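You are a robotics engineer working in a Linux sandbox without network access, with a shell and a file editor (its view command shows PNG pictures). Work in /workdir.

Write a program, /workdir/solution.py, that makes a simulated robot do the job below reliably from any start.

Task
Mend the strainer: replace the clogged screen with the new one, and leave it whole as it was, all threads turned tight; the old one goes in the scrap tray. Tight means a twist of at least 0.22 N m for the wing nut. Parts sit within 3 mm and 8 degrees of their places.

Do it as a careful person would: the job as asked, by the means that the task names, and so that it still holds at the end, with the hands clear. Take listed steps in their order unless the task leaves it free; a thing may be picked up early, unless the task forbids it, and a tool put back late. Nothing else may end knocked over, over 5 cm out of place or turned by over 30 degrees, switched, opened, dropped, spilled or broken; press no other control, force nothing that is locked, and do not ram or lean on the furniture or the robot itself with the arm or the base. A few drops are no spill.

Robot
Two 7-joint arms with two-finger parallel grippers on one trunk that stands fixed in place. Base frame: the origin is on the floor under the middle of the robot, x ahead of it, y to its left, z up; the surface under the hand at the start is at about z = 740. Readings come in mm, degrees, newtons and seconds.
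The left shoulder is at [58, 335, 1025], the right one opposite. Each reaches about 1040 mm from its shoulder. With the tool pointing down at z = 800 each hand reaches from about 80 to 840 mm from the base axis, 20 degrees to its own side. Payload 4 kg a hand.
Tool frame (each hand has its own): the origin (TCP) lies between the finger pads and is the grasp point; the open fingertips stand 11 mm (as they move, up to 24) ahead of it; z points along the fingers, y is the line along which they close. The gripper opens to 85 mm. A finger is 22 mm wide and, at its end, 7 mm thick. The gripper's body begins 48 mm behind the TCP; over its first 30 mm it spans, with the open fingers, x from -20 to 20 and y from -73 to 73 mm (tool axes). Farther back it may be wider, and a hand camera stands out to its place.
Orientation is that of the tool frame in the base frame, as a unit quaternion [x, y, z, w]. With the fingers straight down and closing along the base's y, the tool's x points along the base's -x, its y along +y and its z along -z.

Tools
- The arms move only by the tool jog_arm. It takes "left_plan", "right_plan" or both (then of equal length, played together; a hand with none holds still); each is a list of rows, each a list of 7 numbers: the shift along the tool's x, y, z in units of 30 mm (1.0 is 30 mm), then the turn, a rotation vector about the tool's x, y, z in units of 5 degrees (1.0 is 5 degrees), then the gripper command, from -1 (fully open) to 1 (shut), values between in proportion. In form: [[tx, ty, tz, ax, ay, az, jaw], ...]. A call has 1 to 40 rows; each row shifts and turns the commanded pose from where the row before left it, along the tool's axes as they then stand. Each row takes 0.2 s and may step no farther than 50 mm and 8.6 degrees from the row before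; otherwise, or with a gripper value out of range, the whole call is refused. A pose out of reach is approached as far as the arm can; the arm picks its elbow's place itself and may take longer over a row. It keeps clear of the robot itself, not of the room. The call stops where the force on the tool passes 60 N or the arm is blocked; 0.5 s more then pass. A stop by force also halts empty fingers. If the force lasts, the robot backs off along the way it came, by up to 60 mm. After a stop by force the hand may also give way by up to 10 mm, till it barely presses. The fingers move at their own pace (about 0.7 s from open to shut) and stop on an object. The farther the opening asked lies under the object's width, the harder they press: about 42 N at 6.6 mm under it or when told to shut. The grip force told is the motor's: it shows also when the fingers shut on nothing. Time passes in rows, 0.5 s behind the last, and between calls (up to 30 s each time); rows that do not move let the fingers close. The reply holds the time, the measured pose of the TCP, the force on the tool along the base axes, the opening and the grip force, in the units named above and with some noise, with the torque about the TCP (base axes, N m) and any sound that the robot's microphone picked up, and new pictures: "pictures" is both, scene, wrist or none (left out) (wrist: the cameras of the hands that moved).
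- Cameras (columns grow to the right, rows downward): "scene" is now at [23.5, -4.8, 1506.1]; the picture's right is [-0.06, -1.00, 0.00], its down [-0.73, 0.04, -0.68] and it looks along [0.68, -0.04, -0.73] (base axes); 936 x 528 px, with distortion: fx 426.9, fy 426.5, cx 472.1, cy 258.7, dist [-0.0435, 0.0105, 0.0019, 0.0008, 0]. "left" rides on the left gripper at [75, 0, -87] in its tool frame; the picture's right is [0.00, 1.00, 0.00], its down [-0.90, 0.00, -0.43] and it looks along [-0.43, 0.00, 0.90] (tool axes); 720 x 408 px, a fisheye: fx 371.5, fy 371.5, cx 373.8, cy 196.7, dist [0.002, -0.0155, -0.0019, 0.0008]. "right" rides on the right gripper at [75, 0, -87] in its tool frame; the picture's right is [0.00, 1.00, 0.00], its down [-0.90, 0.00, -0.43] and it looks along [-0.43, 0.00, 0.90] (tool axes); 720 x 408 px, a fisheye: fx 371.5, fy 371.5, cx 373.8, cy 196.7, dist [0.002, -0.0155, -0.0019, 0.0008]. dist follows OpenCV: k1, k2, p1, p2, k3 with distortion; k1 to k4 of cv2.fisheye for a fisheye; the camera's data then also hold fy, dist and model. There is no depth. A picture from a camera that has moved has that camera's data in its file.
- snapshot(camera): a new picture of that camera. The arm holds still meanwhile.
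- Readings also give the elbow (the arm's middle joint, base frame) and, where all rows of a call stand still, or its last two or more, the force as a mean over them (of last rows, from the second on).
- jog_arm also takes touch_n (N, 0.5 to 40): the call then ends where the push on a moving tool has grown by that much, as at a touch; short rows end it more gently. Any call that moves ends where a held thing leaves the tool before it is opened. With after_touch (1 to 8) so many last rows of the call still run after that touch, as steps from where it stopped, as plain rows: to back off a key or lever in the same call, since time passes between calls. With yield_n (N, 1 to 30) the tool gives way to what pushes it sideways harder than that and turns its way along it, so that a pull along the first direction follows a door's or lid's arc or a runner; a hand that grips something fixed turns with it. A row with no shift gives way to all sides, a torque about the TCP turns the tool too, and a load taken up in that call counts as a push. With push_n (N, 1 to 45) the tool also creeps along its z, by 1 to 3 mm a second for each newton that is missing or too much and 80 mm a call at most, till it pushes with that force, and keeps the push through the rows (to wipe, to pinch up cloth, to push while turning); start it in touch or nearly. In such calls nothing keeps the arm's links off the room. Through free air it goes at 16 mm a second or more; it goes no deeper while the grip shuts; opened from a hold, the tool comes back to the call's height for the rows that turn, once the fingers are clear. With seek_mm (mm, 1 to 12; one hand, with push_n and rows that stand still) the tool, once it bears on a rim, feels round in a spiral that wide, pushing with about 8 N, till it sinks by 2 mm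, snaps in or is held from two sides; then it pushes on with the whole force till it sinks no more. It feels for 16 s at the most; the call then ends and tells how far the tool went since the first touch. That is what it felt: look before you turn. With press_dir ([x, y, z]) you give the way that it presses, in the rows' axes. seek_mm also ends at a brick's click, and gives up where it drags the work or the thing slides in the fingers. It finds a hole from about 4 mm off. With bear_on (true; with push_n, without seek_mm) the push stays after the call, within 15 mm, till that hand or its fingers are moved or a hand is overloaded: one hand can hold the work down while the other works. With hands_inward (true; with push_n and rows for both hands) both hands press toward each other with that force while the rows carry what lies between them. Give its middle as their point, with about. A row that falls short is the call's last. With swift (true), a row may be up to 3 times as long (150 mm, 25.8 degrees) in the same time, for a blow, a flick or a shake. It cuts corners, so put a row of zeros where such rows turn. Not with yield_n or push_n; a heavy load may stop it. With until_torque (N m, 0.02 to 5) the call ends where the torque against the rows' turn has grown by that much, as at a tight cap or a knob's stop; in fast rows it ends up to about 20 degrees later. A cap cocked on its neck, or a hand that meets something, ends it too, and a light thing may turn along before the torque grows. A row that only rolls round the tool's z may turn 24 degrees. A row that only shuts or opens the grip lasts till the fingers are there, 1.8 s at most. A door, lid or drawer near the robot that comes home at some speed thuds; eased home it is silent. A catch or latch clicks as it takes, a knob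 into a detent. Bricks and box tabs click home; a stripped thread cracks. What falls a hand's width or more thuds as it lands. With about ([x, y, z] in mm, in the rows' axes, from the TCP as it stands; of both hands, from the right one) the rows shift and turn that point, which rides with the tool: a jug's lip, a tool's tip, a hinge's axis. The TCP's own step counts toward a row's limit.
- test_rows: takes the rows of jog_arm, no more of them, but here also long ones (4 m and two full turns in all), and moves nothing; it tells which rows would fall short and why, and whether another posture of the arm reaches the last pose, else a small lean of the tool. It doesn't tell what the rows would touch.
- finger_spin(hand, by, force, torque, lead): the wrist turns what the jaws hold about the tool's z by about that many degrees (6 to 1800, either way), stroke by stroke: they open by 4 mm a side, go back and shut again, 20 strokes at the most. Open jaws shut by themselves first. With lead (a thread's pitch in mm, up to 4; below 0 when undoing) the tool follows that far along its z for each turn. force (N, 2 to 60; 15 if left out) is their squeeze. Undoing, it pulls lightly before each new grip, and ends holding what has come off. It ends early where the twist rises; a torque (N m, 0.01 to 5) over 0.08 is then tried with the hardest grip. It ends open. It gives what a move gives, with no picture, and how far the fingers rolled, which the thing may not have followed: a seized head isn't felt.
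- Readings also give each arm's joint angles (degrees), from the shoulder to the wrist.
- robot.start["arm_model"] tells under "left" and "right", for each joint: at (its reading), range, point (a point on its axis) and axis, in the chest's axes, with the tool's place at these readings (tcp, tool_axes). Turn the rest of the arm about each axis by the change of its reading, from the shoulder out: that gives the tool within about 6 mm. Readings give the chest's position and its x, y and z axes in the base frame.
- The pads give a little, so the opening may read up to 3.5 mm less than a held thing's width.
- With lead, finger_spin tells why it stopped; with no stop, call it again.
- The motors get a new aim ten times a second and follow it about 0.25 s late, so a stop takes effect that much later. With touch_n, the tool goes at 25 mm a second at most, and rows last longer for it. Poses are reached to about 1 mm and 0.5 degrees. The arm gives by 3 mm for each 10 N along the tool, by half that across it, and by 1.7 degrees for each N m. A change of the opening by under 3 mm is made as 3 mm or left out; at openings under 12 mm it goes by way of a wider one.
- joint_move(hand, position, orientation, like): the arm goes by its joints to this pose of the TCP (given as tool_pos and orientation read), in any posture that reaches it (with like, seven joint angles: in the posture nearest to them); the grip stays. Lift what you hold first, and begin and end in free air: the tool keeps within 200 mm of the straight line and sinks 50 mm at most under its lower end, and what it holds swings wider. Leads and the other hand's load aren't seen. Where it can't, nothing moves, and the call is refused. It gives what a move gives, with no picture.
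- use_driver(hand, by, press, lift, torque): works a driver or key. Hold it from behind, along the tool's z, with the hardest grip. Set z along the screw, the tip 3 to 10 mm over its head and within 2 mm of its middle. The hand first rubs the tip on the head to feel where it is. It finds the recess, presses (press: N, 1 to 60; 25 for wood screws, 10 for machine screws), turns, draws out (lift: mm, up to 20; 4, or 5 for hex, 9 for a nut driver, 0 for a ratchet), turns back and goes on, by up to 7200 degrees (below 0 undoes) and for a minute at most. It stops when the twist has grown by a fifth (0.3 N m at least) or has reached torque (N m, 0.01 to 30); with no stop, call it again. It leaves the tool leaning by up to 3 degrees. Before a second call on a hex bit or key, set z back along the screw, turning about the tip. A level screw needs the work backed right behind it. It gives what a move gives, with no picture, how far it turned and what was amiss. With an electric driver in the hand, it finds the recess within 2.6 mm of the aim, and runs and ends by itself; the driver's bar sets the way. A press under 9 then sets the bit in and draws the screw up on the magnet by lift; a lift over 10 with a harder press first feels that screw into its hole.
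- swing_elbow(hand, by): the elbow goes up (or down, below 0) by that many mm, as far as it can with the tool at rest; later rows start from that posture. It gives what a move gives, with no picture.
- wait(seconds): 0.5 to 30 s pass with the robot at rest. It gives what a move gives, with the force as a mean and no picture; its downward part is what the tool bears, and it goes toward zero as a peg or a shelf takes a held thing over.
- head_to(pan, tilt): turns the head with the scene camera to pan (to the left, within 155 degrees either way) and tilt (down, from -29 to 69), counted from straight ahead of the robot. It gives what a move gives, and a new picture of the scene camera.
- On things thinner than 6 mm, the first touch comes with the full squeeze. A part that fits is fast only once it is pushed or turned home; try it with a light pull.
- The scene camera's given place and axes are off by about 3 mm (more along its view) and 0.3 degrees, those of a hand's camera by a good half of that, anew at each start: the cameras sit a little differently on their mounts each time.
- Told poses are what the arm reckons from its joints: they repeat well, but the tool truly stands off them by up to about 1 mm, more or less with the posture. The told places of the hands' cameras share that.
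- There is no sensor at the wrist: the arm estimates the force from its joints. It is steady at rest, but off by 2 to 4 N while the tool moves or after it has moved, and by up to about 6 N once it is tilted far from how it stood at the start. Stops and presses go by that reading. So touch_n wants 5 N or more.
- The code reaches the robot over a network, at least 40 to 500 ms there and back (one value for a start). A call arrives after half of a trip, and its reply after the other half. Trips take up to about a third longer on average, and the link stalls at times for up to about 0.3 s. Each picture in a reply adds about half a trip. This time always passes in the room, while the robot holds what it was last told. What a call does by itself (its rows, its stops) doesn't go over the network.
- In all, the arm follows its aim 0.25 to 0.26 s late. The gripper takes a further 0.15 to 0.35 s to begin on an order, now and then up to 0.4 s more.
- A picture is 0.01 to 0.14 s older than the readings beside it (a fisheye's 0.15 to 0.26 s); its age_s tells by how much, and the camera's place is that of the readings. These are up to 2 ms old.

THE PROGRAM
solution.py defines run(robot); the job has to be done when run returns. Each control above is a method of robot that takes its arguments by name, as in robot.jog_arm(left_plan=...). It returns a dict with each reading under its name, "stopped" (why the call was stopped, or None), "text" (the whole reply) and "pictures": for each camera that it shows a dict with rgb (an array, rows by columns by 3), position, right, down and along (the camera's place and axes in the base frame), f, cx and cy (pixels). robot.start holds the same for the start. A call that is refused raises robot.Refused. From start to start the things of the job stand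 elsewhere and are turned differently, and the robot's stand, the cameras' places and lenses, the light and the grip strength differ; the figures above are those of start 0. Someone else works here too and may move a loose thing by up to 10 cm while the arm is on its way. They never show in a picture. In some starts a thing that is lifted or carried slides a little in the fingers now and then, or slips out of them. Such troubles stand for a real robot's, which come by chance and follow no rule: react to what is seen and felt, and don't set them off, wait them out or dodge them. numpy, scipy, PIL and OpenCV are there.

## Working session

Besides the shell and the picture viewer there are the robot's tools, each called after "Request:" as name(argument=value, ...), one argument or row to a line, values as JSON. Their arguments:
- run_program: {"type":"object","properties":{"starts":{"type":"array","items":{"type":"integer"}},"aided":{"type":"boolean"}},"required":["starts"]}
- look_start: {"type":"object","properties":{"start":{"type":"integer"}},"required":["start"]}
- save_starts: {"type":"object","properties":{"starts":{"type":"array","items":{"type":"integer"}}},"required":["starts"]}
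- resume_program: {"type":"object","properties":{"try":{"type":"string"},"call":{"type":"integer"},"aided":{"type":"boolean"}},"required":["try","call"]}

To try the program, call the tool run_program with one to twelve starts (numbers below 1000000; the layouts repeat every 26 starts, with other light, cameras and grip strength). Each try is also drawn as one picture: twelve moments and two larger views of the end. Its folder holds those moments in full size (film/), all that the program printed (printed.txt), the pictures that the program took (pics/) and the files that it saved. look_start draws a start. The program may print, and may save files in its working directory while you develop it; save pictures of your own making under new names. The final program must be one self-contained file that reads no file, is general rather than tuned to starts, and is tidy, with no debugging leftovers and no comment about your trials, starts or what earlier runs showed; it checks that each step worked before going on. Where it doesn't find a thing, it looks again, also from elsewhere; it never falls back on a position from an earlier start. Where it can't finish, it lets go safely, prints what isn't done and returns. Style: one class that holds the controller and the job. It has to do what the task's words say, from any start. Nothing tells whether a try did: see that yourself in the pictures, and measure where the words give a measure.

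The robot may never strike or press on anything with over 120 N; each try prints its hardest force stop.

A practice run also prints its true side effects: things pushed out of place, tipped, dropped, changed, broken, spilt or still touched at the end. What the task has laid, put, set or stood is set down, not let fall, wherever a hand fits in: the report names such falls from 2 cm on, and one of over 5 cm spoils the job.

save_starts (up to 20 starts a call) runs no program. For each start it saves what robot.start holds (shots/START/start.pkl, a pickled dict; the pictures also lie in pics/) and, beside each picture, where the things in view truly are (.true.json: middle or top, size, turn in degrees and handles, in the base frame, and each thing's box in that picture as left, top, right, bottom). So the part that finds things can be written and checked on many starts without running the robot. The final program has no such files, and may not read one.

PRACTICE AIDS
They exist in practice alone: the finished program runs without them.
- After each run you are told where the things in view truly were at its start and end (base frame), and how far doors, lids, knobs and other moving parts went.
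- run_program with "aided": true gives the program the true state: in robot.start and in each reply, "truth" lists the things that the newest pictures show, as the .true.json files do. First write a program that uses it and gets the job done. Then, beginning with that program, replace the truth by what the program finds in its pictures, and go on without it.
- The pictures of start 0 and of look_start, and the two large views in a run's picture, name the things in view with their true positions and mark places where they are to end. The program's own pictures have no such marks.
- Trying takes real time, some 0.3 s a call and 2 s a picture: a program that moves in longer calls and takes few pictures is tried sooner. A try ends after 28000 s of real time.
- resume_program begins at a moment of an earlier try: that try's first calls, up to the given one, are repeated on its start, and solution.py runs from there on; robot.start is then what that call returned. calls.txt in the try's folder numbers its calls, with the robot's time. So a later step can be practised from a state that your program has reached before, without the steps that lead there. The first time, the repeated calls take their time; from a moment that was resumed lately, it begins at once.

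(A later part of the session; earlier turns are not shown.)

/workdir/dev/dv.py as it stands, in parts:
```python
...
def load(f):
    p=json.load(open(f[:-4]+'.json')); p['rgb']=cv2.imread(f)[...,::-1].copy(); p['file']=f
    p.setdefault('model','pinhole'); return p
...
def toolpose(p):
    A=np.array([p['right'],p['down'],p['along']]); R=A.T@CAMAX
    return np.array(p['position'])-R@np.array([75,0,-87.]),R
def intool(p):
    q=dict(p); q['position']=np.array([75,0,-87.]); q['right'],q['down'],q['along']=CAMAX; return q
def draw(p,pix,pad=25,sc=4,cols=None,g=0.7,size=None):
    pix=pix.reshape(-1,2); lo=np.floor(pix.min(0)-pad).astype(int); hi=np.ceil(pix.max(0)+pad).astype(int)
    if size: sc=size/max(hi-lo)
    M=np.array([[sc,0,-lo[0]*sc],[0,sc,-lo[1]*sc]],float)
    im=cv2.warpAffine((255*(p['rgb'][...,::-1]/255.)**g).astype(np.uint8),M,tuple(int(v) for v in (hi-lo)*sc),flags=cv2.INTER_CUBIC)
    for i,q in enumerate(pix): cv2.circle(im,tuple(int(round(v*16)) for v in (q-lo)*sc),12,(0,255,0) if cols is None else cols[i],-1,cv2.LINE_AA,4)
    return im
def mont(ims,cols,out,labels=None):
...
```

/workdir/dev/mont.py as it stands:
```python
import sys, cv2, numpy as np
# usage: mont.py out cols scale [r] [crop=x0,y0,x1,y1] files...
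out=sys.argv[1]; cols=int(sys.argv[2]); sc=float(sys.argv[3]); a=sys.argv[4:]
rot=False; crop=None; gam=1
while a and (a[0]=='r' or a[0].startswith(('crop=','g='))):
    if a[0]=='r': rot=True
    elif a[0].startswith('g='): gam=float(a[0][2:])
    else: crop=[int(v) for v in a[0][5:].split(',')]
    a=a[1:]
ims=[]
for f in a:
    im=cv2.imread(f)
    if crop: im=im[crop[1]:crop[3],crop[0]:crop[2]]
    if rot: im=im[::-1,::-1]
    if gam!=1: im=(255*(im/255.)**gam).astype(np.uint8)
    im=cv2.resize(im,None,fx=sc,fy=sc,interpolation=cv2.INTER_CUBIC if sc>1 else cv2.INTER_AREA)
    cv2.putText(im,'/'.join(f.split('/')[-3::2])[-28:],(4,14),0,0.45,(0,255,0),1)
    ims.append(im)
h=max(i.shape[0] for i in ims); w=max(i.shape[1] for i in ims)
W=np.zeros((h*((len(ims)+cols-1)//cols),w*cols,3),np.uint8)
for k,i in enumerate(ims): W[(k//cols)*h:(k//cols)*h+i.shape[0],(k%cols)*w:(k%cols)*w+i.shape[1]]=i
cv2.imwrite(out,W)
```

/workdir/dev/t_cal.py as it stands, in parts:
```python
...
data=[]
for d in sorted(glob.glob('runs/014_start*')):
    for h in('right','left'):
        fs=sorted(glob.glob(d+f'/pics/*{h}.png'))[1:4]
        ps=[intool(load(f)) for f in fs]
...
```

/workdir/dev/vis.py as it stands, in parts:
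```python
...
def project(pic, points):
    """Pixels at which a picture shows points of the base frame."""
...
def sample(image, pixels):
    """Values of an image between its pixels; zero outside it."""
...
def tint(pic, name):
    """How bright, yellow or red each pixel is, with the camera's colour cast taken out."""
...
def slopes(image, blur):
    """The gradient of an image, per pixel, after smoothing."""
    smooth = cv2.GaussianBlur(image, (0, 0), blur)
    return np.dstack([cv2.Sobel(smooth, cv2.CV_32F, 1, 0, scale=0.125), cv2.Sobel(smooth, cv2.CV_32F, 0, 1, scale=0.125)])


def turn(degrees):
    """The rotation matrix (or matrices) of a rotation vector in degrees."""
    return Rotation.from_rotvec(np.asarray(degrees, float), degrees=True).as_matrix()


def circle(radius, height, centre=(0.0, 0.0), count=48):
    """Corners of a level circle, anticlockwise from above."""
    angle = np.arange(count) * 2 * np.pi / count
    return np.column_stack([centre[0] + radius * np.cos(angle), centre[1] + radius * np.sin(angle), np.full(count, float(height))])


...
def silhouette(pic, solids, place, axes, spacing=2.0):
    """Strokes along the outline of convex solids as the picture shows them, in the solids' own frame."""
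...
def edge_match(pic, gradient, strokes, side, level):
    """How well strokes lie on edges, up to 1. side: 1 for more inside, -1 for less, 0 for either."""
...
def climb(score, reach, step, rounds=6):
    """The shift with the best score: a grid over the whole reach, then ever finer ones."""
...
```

View /workdir/v/a.png

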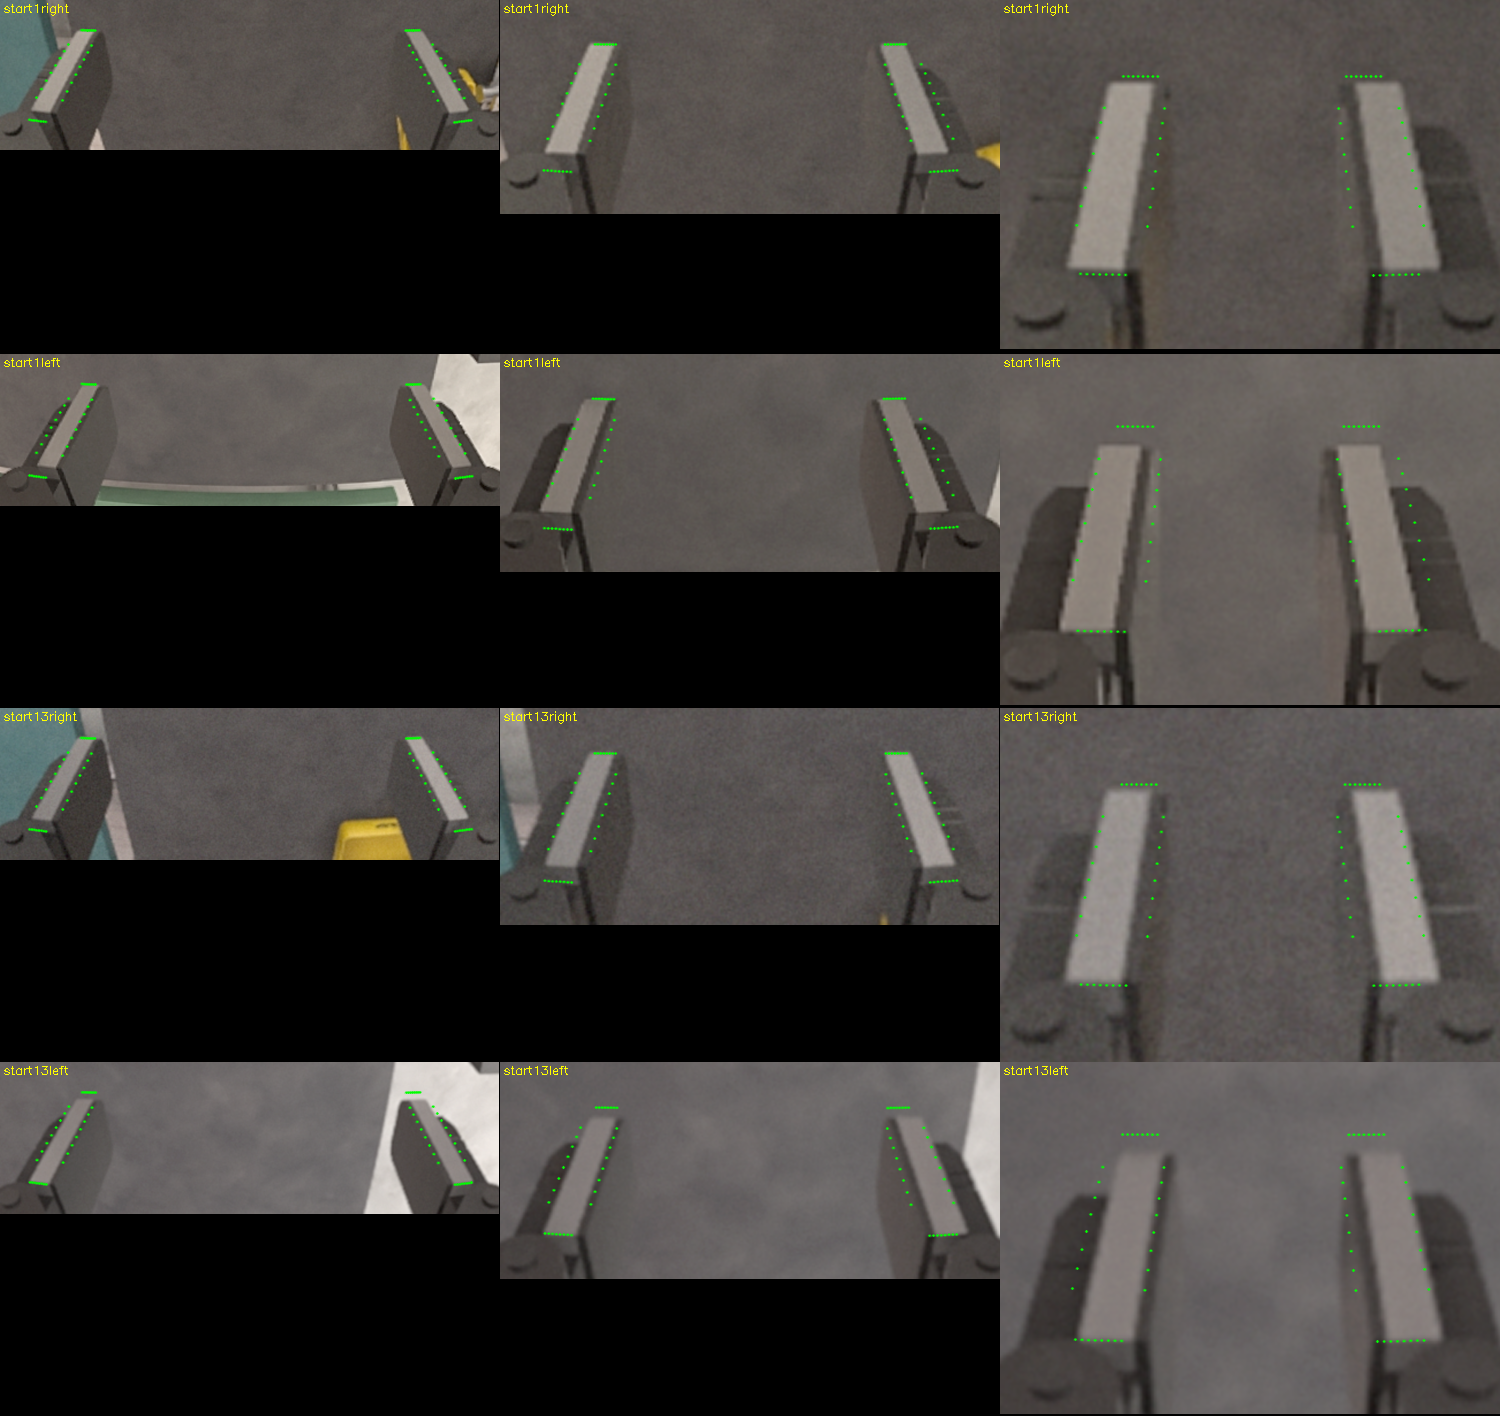

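```bash
cd /workdir; cat > dev/t_cal2.py <<'E'
from dv import *; from vis import *
def tip(w): return np.interp(w,[0,19,39,54,70,85],[24.0,24.4,22.7,20.1,16.3,11.1])
def strokes(polys):
    # polys (...,4,3) -> (...,32,2,3)
    a=polys; b=np.roll(polys,-1,-2); d=(b-a)/np.linalg.norm(b-a,axis=-1,keepdims=True)
    m=a[...,None,:]+(b-a)[...,None,:]*np.linspace(.2,.8,8)[:,None]
    S=np.stack([m-.3*d[...,None,:],m+.3*d[...,None,:]],-2)
    return S.reshape(*polys.shape[:-2],32,2,3)
def face(q):
    ya,yb,z0,z1=q.T; x=np.full_like(ya,11)
    return np.stack([np.stack([x,ya,z0],-1),np.stack([x,yb,z0],-1),np.stack([x,yb,z1],-1),np.stack([x,ya,z1],-1)],-2)
out=[]
for d in sorted(glob.glob('runs/014_start*')):
    for h in('right','left'):
        fs=sorted(glob.glob(d+f'/pics/*{h}.png'))[1:4]; row=[]
        for f,w in zip(fs,(85,50,20)):
            p=intool(load(f)); g=slopes(tint(p,'bright'),1.0); r=[]
            for s in(1,-1):
                c=s*(w/2+4.3); t=tip(w)
                q0=np.array([c-2.8,c+2.8,t-33,t-1])
                M=np.array([[1,1,0,0],[-1,1,0,0],[0,0,1,1],[0,0,-1,1.]])
                b,v=climb(lambda d:edge_match(p,g,strokes(face(q0+d@M)),1,4),[3,.5,6,2],[.5,.5,.7,.7],8)
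                q=q0+b@M; r.append([(q[0]+q[1])/2,q[1]-q[0],q[2],q[3],v])
            r=np.array(r); row.append([r[:,0].mean(),(r[0,0]-r[1,0])/2-w/2,r[:,1].mean(),r[:,2].mean(),r[:,3].mean(),r[0,3]-r[1,3],r[:,4].min()])
        out.append(row); print(d[9:],h[0],*[np.array(r) for r in row])
out=np.array(out); print(np.median(out,0)); print(out.mean(0)); print(out.std(0))
E
python3 dev/t_cal2.py
```

```text
start1 r [ -0.6    5.07   5.21 -22.81  11.98  -0.39   0.82] [ -0.62   4.8    5.22 -12.41  22.25   0.02   0.81] [-0.63  4.51  5.21 -9.26 25.32  0.01  0.81]
start1 l [  0.24   4.04   5.07 -25.32   8.72  -0.12   0.74] [  0.21   4.14   4.96 -15.25  18.87  -0.03   0.77] [  0.2    4.21   5.03 -12.19  21.86   0.     0.79]
start13 r [ -0.03   4.25   5.13 -24.18  10.19   0.48   0.77] [ -0.07   4.27   5.15 -14.04  20.21   0.03   0.79] [ -0.08   4.27   5.2  -10.95  23.24   0.01   0.81]
start13 l [ -0.35   4.28   5.06 -26.14   4.37  -7.44   0.59] [ -0.35   4.33   5.09 -16.04  17.9    0.58   0.73] [ -0.37   4.31   5.15 -13.01  21.18   0.01   0.7 ]
start15 r [ -0.24   4.03   5.06 -25.08   9.22  -0.     0.82] [ -0.24   4.16   5.11 -15.08  18.9    0.     0.81] [ -0.24   4.24   5.12 -11.82  22.2   -0.62   0.81]
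start15 l [ -0.59   5.53   5.16 -23.24  11.71   0.08   0.76] [ -0.63   5.08   5.2  -12.85  22.24   0.01   0.77] [-0.66  4.67  5.21 -9.69 25.31  0.03  0.8 ]
start16 r [  0.38   4.08   5.08 -28.11   6.37  -0.15   0.86] [  0.42   4.16   5.1  -18.03  16.57  -0.63   0.84] [  0.44   4.19   5.1  -14.67  19.86  -0.04   0.82]
start16 l [  0.22   5.37   5.16 -22.55  12.33  -0.09   0.7 ] [  0.19   4.95   5.16 -12.28  22.94   0.02   0.72] [ 0.16  4.58  5.22 -8.89 26.01  0.    0.73]
start17 r [ -1.27   4.93   5.19 -26.66   8.38  -0.59   0.84] [ -1.21   4.69   5.24 -16.43  18.53  -0.61   0.83] [ -1.14   4.48   5.22 -13.04  21.86   0.     0.82]
start17 l [ -0.89   3.43   5.06 -26.67   6.88  -0.72   0.7 ] [ -0.88   3.77   5.05 -16.68  16.91  -0.02   0.74] [ -0.81   4.01   5.03 -13.63  19.88   0.01   0.75]
start19 r [ -0.25   4.98   5.21 -24.01  11.09  -0.02   0.79] [ -0.26   4.74   5.07 -13.65  21.22   0.62   0.77] [ -0.3    4.51   5.17 -10.36  24.6    0.01   0.79]
start19 l [  0.96   5.07   5.16 -25.78   9.27   0.99   0.65] [  0.92   4.78   5.21 -15.4   19.82   0.54   0.71] [  0.89   4.55   5.15 -12.21  22.55  -0.02   0.71]
start2 r [  1.51   6.01   5.18 -27.78   7.95  -0.13   0.84] [  1.46   5.37   5.25 -17.24  18.18  -0.04   0.85] [  1.42   4.85   5.23 -14.06  21.84  -0.05   0.84]
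start2 l [ -0.49   4.56   5.12 -25.8    8.66  -0.95   0.69] [ -0.43   4.51   5.12 -15.7   18.86  -0.02   0.72] [ -0.41   4.38   5.16 -12.4   21.88   0.     0.72]
start21 r [  1.18   4.43   5.05 -24.78   9.83  -0.05   0.82] [  1.1    4.39   5.06 -14.63  19.57  -0.05   0.85] [  1.03   4.33   5.12 -11.56  23.22  -0.01   0.84]
start21 l [  0.61   5.19   5.08 -25.3    6.28  -7.16   0.57] [  0.62   4.86   5.17 -14.92  19.57  -0.04   0.74] [  0.58   4.58   5.2  -11.79  23.22  -0.01   0.72]
start25 r [ -0.64   2.21   4.8  -26.63   5.97   0.1    0.83] [ -0.66   3.     4.77 -17.07  15.68   0.03   0.84] [ -0.7    3.64   4.83 -14.19  18.58   0.01   0.83]
start25 l [  1.29   4.51   5.11 -27.89   6.39   0.04   0.66] [  1.24   4.45   5.1  -17.76  16.31  -0.03   0.72] [  1.23   4.33   5.16 -14.64  19.86  -0.04   0.74]
start28 r [ -0.87   5.57   5.3  -26.08   9.51  -0.55   0.8 ] [ -0.82   5.09   5.35 -15.74  19.84  -0.58   0.77] [ -0.83   4.65   5.33 -12.26  23.23   0.     0.8 ]
start28 l [ -1.65   2.35   4.78 -27.35   5.54  -0.46   0.69] [ -1.69   3.06   4.87 -17.71  15.09  -1.08   0.69] [ -1.68   3.69   4.89 -14.63  17.94   0.02   0.7 ]
start4 r [  0.66   3.48   4.89 -22.7   11.39   0.46   0.85] [  0.55   3.83   5.02 -12.77  20.92  -0.02   0.83] [ 0.54  4.07  5.05 -9.66 24.27  0.64  0.84]
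start4 l [  1.86   5.06   5.08 -24.54  10.37  -0.29   0.72] [  1.9    4.78   5.11 -14.18  20.85  -0.11   0.79] [  1.87   4.55   5.13 -10.97  23.91  -0.04   0.78]
start7 r [  0.55   2.2    4.85 -29.58   3.53  -0.13   0.82] [  0.53   2.98   4.79 -19.78  13.08   0.02   0.83] [  0.51   3.61   4.81 -12.39  16.04  -0.01   0.62]
start7 l [ -0.84   3.41   5.03 -27.98   5.8   -0.86   0.69] [ -0.85   3.76   5.03 -18.17  15.68   0.04   0.76] [ -0.87   4.02   5.02 -14.85  18.58   0.03   0.76]
[[ -0.14   4.47   5.08 -25.79   8.69  -0.13   0.76]
 [ -0.15   4.42   5.11 -15.55  18.89  -0.02   0.77]
 [ -0.16   4.33   5.15 -12.23  22.04   0.     0.79]]
[[  0.03   4.33   5.08 -25.71   8.41  -0.75   0.75]
 [  0.02   4.33   5.09 -15.58  18.75  -0.06   0.78]
 [  0.01   4.3    5.11 -12.21  21.93  -0.     0.77]]
[[0.9  1.03 0.13 1.85 2.44 2.02 0.08]
 [0.88 0.65 0.14 1.97 2.44 0.37 0.05]
 [0.87 0.32 0.13 1.77 2.5  0.18 0.06]]
```

```bash
cd /workdir; cat > dev/t_cal.py <<'E'
from dv import *; from vis import *
def pad_faces(w,t):
    out=[]
    for s in(1,-1):
        c=s*(w/2+4.32)
        a=np.array([[11,c-2.55,t-34.2],[11,c+2.55,t-34.2],[11,c+2.55,t],[11,c-2.55,t]]); b=np.roll(a,-1,0)
        out+= [a[:,None,None]+(b-a)[:,None,None]*(np.linspace(.2,.8,8)[:,None]+[-.01,.01])[...,None]]
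    return np.concatenate(out).reshape(-1,2,3)
A=[]
for d in sorted(glob.glob('runs/014_start*')):
    for h in('right','left'):
        fs=sorted(glob.glob(d+f'/pics/*{h}.png'))[1:4]
        ps=[intool(load(f)) for f in fs]; G=[slopes(tint(p,'bright'),1.0) for p in ps]
        SS=[pad_faces(w,t) for w,t in((85,8.6),(50,18.75),(20,21.95))]
        res=[climb(lambda d:edge_match(p,g,S-d[:,None,None],1,4),[5,4,5],[.5,.5,.8],7) for p,g,S in zip(ps,G,SS)]
        al=climb(lambda d:sum(edge_match(ps[i],G[i],SS[i]-d[:,None,None],1,4) for i in(0,2))/2,[5,4,5],[.5,.5,.8],7)
        st=load(d+f'/pics/000_{h}.png')
        print(d[9:],h[0],*[f'{b} {v:.2f}' for b,v in res+[al]]); A.append(al[0])
print(np.mean(A,0),np.std(A,0))
E
time python3 dev/t_cal.py
```

```text
start1 r [-1.    0.63 -1.78] 0.83 [-0.99  0.6  -1.84] 0.83 [-0.75  0.62 -2.06] 0.82 [-0.94  0.6  -1.82] 0.83
start1 l [ 0.39 -0.22 -0.67] 0.77 [ 0.29 -0.23 -0.57] 0.77 [ 0.33 -0.2  -0.47] 0.79 [ 0.43 -0.23 -0.66] 0.78
start13 r [ 0.08  0.04 -1.51] 0.81 [ 0.06  0.06 -1.52] 0.81 [ 0.03  0.1  -1.34] 0.82 [ 0.09  0.06 -1.49] 0.81
start13 l [0.05 0.35 0.52] 0.54 [0.05 0.34 0.55] 0.73 [0.02 0.38 0.73] 0.71 [0.1  0.36 0.59] 0.62
start15 r [ 0.35  0.27 -0.89] 0.82 [ 0.37  0.24 -0.76] 0.82 [ 0.41  0.24 -0.91] 0.82 [ 0.38  0.25 -0.9 ] 0.82
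start15 l [-1.59  0.57 -0.75] 0.78 [-1.62  0.59 -0.72] 0.78 [-1.51  0.64 -0.72] 0.80 [-1.55  0.62 -0.72] 0.79
start16 r [ 0.21 -0.36  2.18] 0.85 [ 0.22 -0.43  2.26] 0.84 [ 0.26 -0.43  2.1 ] 0.83 [ 0.23 -0.4   2.15] 0.84
start16 l [-1.36 -0.22 -1.65] 0.73 [-1.44 -0.2  -1.58] 0.73 [-1.26 -0.18 -1.83] 0.73 [-1.35 -0.19 -1.67] 0.73
start17 r [-0.9   1.26  1.8 ] 0.83 [-0.86  1.16  1.87] 0.83 [-1.04  1.15  1.92] 0.83 [-0.92  1.18  1.8 ] 0.83
start17 l [ 1.24  0.94 -0.11] 0.74 [ 1.27  0.87 -0.18] 0.74 [ 1.53  0.84 -0.48] 0.75 [ 1.3   0.86 -0.16] 0.74
start19 r [-0.98  0.26 -0.74] 0.79 [-0.94  0.25 -0.73] 0.77 [-1.03  0.29 -0.82] 0.79 [-0.97  0.26 -0.77] 0.79
start19 l [-1.12 -0.95  1.13] 0.69 [-1.07 -0.92  1.01] 0.71 [-1.05 -0.88  1.2 ] 0.72 [-1.1  -0.91  1.18] 0.70
start2 r [-2.29 -1.46  4.22] 0.84 [-2.23 -1.42  4.25] 0.85 [-2.33 -1.36  4.36] 0.84 [-2.29 -1.4   4.27] 0.84
start2 l [-0.37  0.48  0.56] 0.71 [-0.45  0.43  0.65] 0.72 [-0.09  0.39  0.22] 0.73 [-0.34  0.47  0.51] 0.71
start21 r [-0.2  -1.2  -0.67] 0.83 [-0.13 -1.1  -0.62] 0.85 [-0.43 -1.03 -0.36] 0.83 [-0.24 -1.11 -0.6 ] 0.83
start21 l [-1.2  -0.59  0.92] 0.51 [-1.13 -0.59  0.82] 0.74 [-1.38 -0.58  1.13] 0.73 [-1.23 -0.59  0.96] 0.62
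start25 r [ 2.99  0.66 -1.73] 0.84 [ 2.97  0.71 -1.64] 0.85 [ 2.99  0.73 -1.52] 0.84 [ 3.08  0.71 -1.75] 0.84
start25 l [-0.24 -1.29  2.53] 0.70 [-0.2  -1.23  2.58] 0.72 [-0.47 -1.27  2.91] 0.74 [-0.26 -1.26  2.59] 0.72
start28 r [-1.69  0.84  1.93] 0.80 [-1.7   0.82  2.06] 0.79 [-1.86  0.8   2.15] 0.81 [-1.69  0.81  1.94] 0.81
start28 l [ 2.87  1.83 -0.95] 0.70 [ 2.86  1.76 -0.86] 0.71 [ 3.12  1.76 -1.14] 0.71 [ 2.95  1.8  -0.96] 0.70
start4 r [ 1.12 -0.67 -4.19] 0.84 [ 1.09 -0.55 -4.02] 0.84 [ 1.09 -0.56 -3.89] 0.85 [ 1.16 -0.62 -4.18] 0.84
start4 l [-0.97 -1.83 -0.13] 0.75 [-1.03 -1.86 -0.15] 0.79 [-1.13 -1.82  0.02] 0.79 [-1.   -1.83 -0.15] 0.77
start7 r [ 3.02 -0.57  1.18] 0.82 [ 3.1  -0.55  1.27] 0.85 [ 3.07 -0.55  1.28] 0.81 [ 3.04 -0.56  1.16] 0.81
start7 l [1.23 0.91 1.15] 0.73 [1.19 0.86 1.25] 0.76 [1.36 0.89 1.11] 0.77 [1.31 0.89 1.14] 0.74
[ 0.01 -0.01  0.1 ] [1.47 0.89 1.76]
real	0m13.521s
user	0m12.346s
sys	0m1.532s
```

```bash
cd /workdir; cat > dev/t_n0.py <<'E'
from dv import *; from vis import *
# rectify onto the vertical plane through the wings
ims=[]
for f,c in (('runs/004_start0/pics/015_left.png',(680,102)),('runs/004_start0/pics/015_left.png',(680,-22)),('runs/004_start0/pics/013_left.png',(680,102)),('runs/004_start0/pics/018_left.png',(680,102))):
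    p=load(f); s=12
    y,z=np.meshgrid(np.arange(-30,30,1/s),np.arange(35,-8,-1/s))
    P=np.stack([np.full_like(y,c[0]-2.5),c[1]+y,902+z],-1)
    im=sample(p['rgb'][...,::-1].copy(),project(p,P)).copy()
    for k in range(-30,31,5): im[:,min((k+30)*s,im.shape[1]-1)][::4]=(0,255,0)
    for k in range(-5,31,5): im[(35-k)*s,::4]=(0,255,0)
    ims.append(im); print(p['position'])
mont(ims,2,'v/a.png')
E
python3 dev/t_n0.py
```

```text
[462.8, 41.8, 950.0]
[462.8, 41.8, 950.0]
[495.5, 39.1, 1052.1]
[604.7, 100.8, 1056.9]
```

View /workdir/v/a.png

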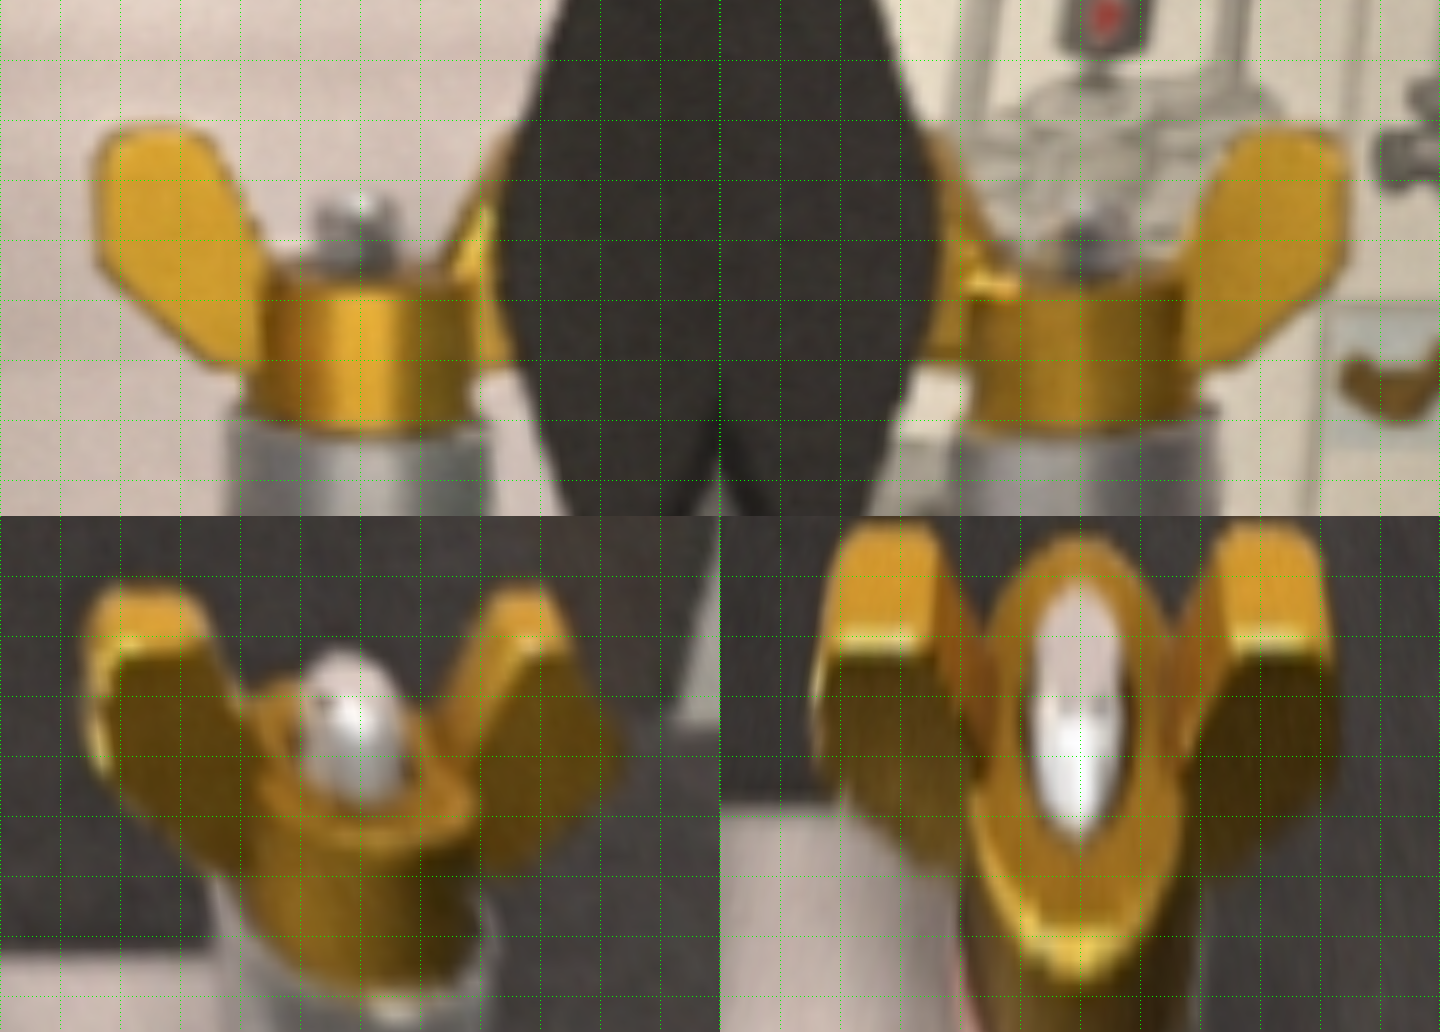

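```bash
cd /workdir; cat > dev/t_n1.py <<'E'
from dv import *; from vis import *
def nut(th=2.75,r0=9.5,r1=9.2,hh=12,dr=0,dz=0):
    W=np.array([(7,4),(12.5,4),(21.7+dr,12.5),(21.9+dr,21+dz),(20.5+dr,23.7+dz),(13.5,23.7+dz),(12,22.3+dz),(7,12)])
    return [np.vstack([circle(r0,0,count=24),circle(r1,hh,count=24)])]+[np.array([(s*r,y,z) for r,z in W for y in(-th,th)]) for s in(1,-1)]
def fit(p,g,solids,place,yaw,reach,step):
    place=np.array(place,float); v=0
    for k in range(2):
        A=turn([0,0,yaw]); S=silhouette(p,solids,place,A)
        def score(d):
            R=turn(np.outer(yaw+d[:,3],UP))
            return edge_match(p,g,np.einsum('kij,nmj->knmi',R,S)+(place+d[:,:3])[:,None,None],1,4)
        b,v=climb(score,reach,step); place=place+b[:3]; yaw+=b[3]; reach=np.minimum(reach,step); step=np.array(step)/2
    return place,yaw,v,silhouette(p,solids,place,turn([0,0,yaw]))@turn([0,0,yaw]).T+place
if __name__=='__main__':
  fs=[(f,(630,52,902)) for f in sorted(glob.glob('runs/005_start2/pics/0[23]*left.png')+glob.glob('runs/007_start2/pics/0[1-5]*left.png')+glob.glob('runs/008_start2/pics/*left.png'))]
  fs+=[(f,(630,102,902)) for f in sorted(glob.glob('runs/013_start5/pics/0[1-9]*left.png'))[::3]]
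  ims=[];lab=[]
  for f,c in fs:
    p=load(f); t,R=toolpose(p); g=slopes(tint(p,'yellow'),1.0); t0=time.time()
    yaw=np.degrees(np.arctan2(R[1,0],R[0,0]))
    c=np.array([c[0],c[1],max(902,t[2]-26)]) if t[2]<945 else t-[0,0,26]
    if t[2]<945: c[:2]=t[:2]
    pl,y,v,S=fit(p,g,nut(),c,yaw,[3,3,3,30],[.8,.8,1.5,5])
    print(f[5:],t,pl,f'{y-yaw:.1f} {v:.2f} {time.time()-t0:.2f}s')
    ims.append(draw(p,project(p,S.mean(1)),pad=12,size=300)); lab.append(f[-12:])
  mont(ims,8,'v/a.png',lab)
E
python3 dev/t_n1.py
```

```text
005_start2/pics/029_left.png [628.95  52.03 929.6 ] [629.18  52.31 902.44] -0.1 0.68 0.17s
005_start2/pics/031_left.png [628.97  52.02 929.79] [629.37  52.57 901.7 ] -0.5 0.50 0.16s
005_start2/pics/034_left.png [629.14  52.72 930.36] [628.72  51.67 902.04] 1.8 0.61 0.17s
005_start2/pics/037_left.png [628.78  52.13 931.99] [628.52  51.7  902.44] 27.0 0.57 0.17s
007_start2/pics/011_left.png [628.97  52.79 930.61] [628.54  51.91 902.31] -0.5 0.51 0.16s
007_start2/pics/021_left.png [629.24  52.39 929.84] [628.72  51.56 902.63] -0.6 0.50 0.16s
007_start2/pics/031_left.png [628.97  52.77 930.26] [628.36  48.89 900.29] -1.5 0.50 0.17s
007_start2/pics/041_left.png [628.97  51.97 929.8 ] [628.36  51.41 903.62] -2.0 0.52 0.17s
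007_start2/pics/051_left.png [628.97  51.99 931.24] [628.41  50.95 903.93] -2.1 0.54 0.17s
008_start2/pics/052_left.png [628.93  51.91 931.03] [628.4   51.22 904.  ] -2.1 0.52 0.17s
008_start2/pics/062_left.png [629.19  53.18 931.91] [628.64  50.89 904.36] -3.2 0.51 0.17s
008_start2/pics/072_left.png [629.18  51.95 932.24] [628.52  50.49 904.71] -3.5 0.51 0.17s
008_start2/pics/082_left.png [628.89  52.41 932.58] [628.38  51.3  906.07] -5.8 0.53 0.17s
008_start2/pics/092_left.png [628.92  52.42 933.73] [628.64  52.24 908.08] -10.8 0.53 0.18s
008_start2/pics/102_left.png [629.17  52.25 934.22] [628.81  50.94 906.87] -12.7 0.53 0.17s
008_start2/pics/111_left.png [629.13  52.75 934.44] [628.75  50.57 907.06] -13.7 0.54 0.16s
008_start2/pics/121_left.png [628.98  52.7  935.28] [628.49  50.98 908.17] -13.8 0.55 0.16s
008_start2/pics/130_left.png [628.83  51.8  941.08] [628.37  50.   912.55] -13.3 0.53 0.17s
008_start2/pics/132_left.png [628.85  51.69 945.1 ] [628.23  50.07 916.9 ] -13.4 0.53 0.17s
008_start2/pics/134_left.png [628.97  52.03 949.06] [628.38  50.91 921.54] -13.3 0.55 0.17s
008_start2/pics/136_left.png [628.72  52.19 953.3 ] [627.9   50.64 925.22] -13.3 0.54 0.18s
008_start2/pics/139_left.png [628.61  52.09 956.68] [628.06  50.81 928.84] -13.3 0.52 0.17s
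013_start5/pics/010_left.png [630.37 101.03 928.33] [630.79 100.8  900.31] -4.4 0.54 0.17s
013_start5/pics/021_left.png [630.18 101.4  928.3 ] [630.87 101.61 900.51] -12.2 0.60 0.17s
013_start5/pics/032_left.png [630.36 101.23 928.52] [630.72 101.39 901.24] -12.5 0.57 0.17s
013_start5/pics/046_left.png [630.32 100.65 928.27] [630.67 101.51 901.13] 7.9 0.54 0.17s
013_start5/pics/061_left.png [630.6 100.8 928.2] [630.57 100.75 900.29] 29.0 0.51 0.16s
013_start5/pics/076_left.png [630.4  100.91 928.18] [630.59 100.68 900.72] 31.3 0.50 0.17s
013_start5/pics/090_left.png [630.98 101.21 928.04] [632.18 100.58 902.54] 40.7 0.54 0.17s
```

View /workdir/v/a.png

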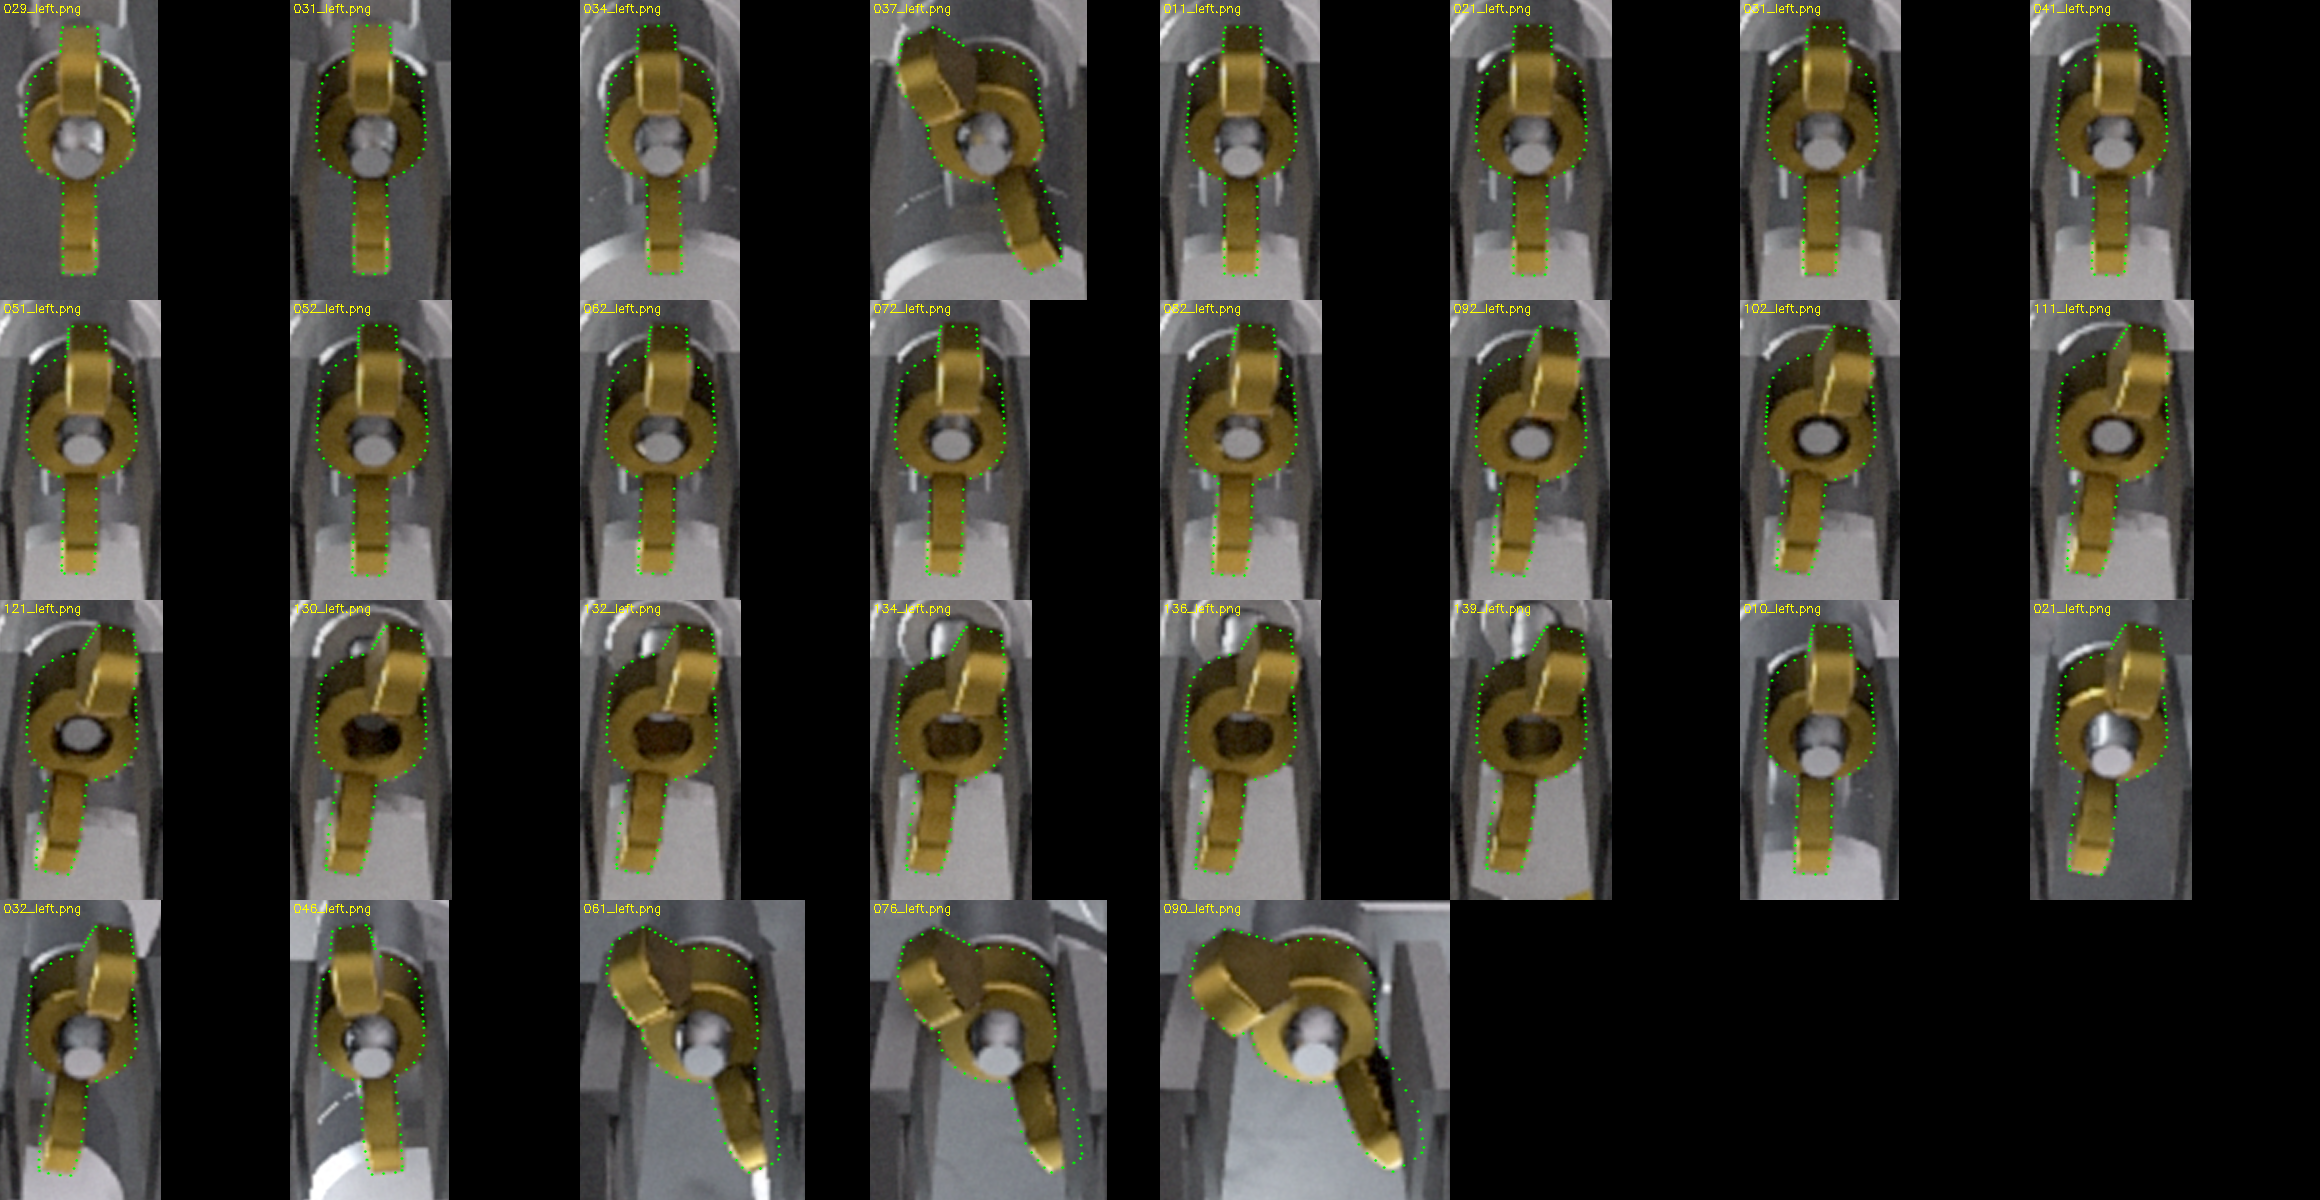

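```bash
cd /workdir; python3 dev/mont.py v/a.png 3 1.3 r crop=170,0,570,408 runs/011_start2/pics/{315,321,324,332,336,346}_right.png runs/011_start2/pics/{353,358,365}_left.png
```

```text
(no output)
```

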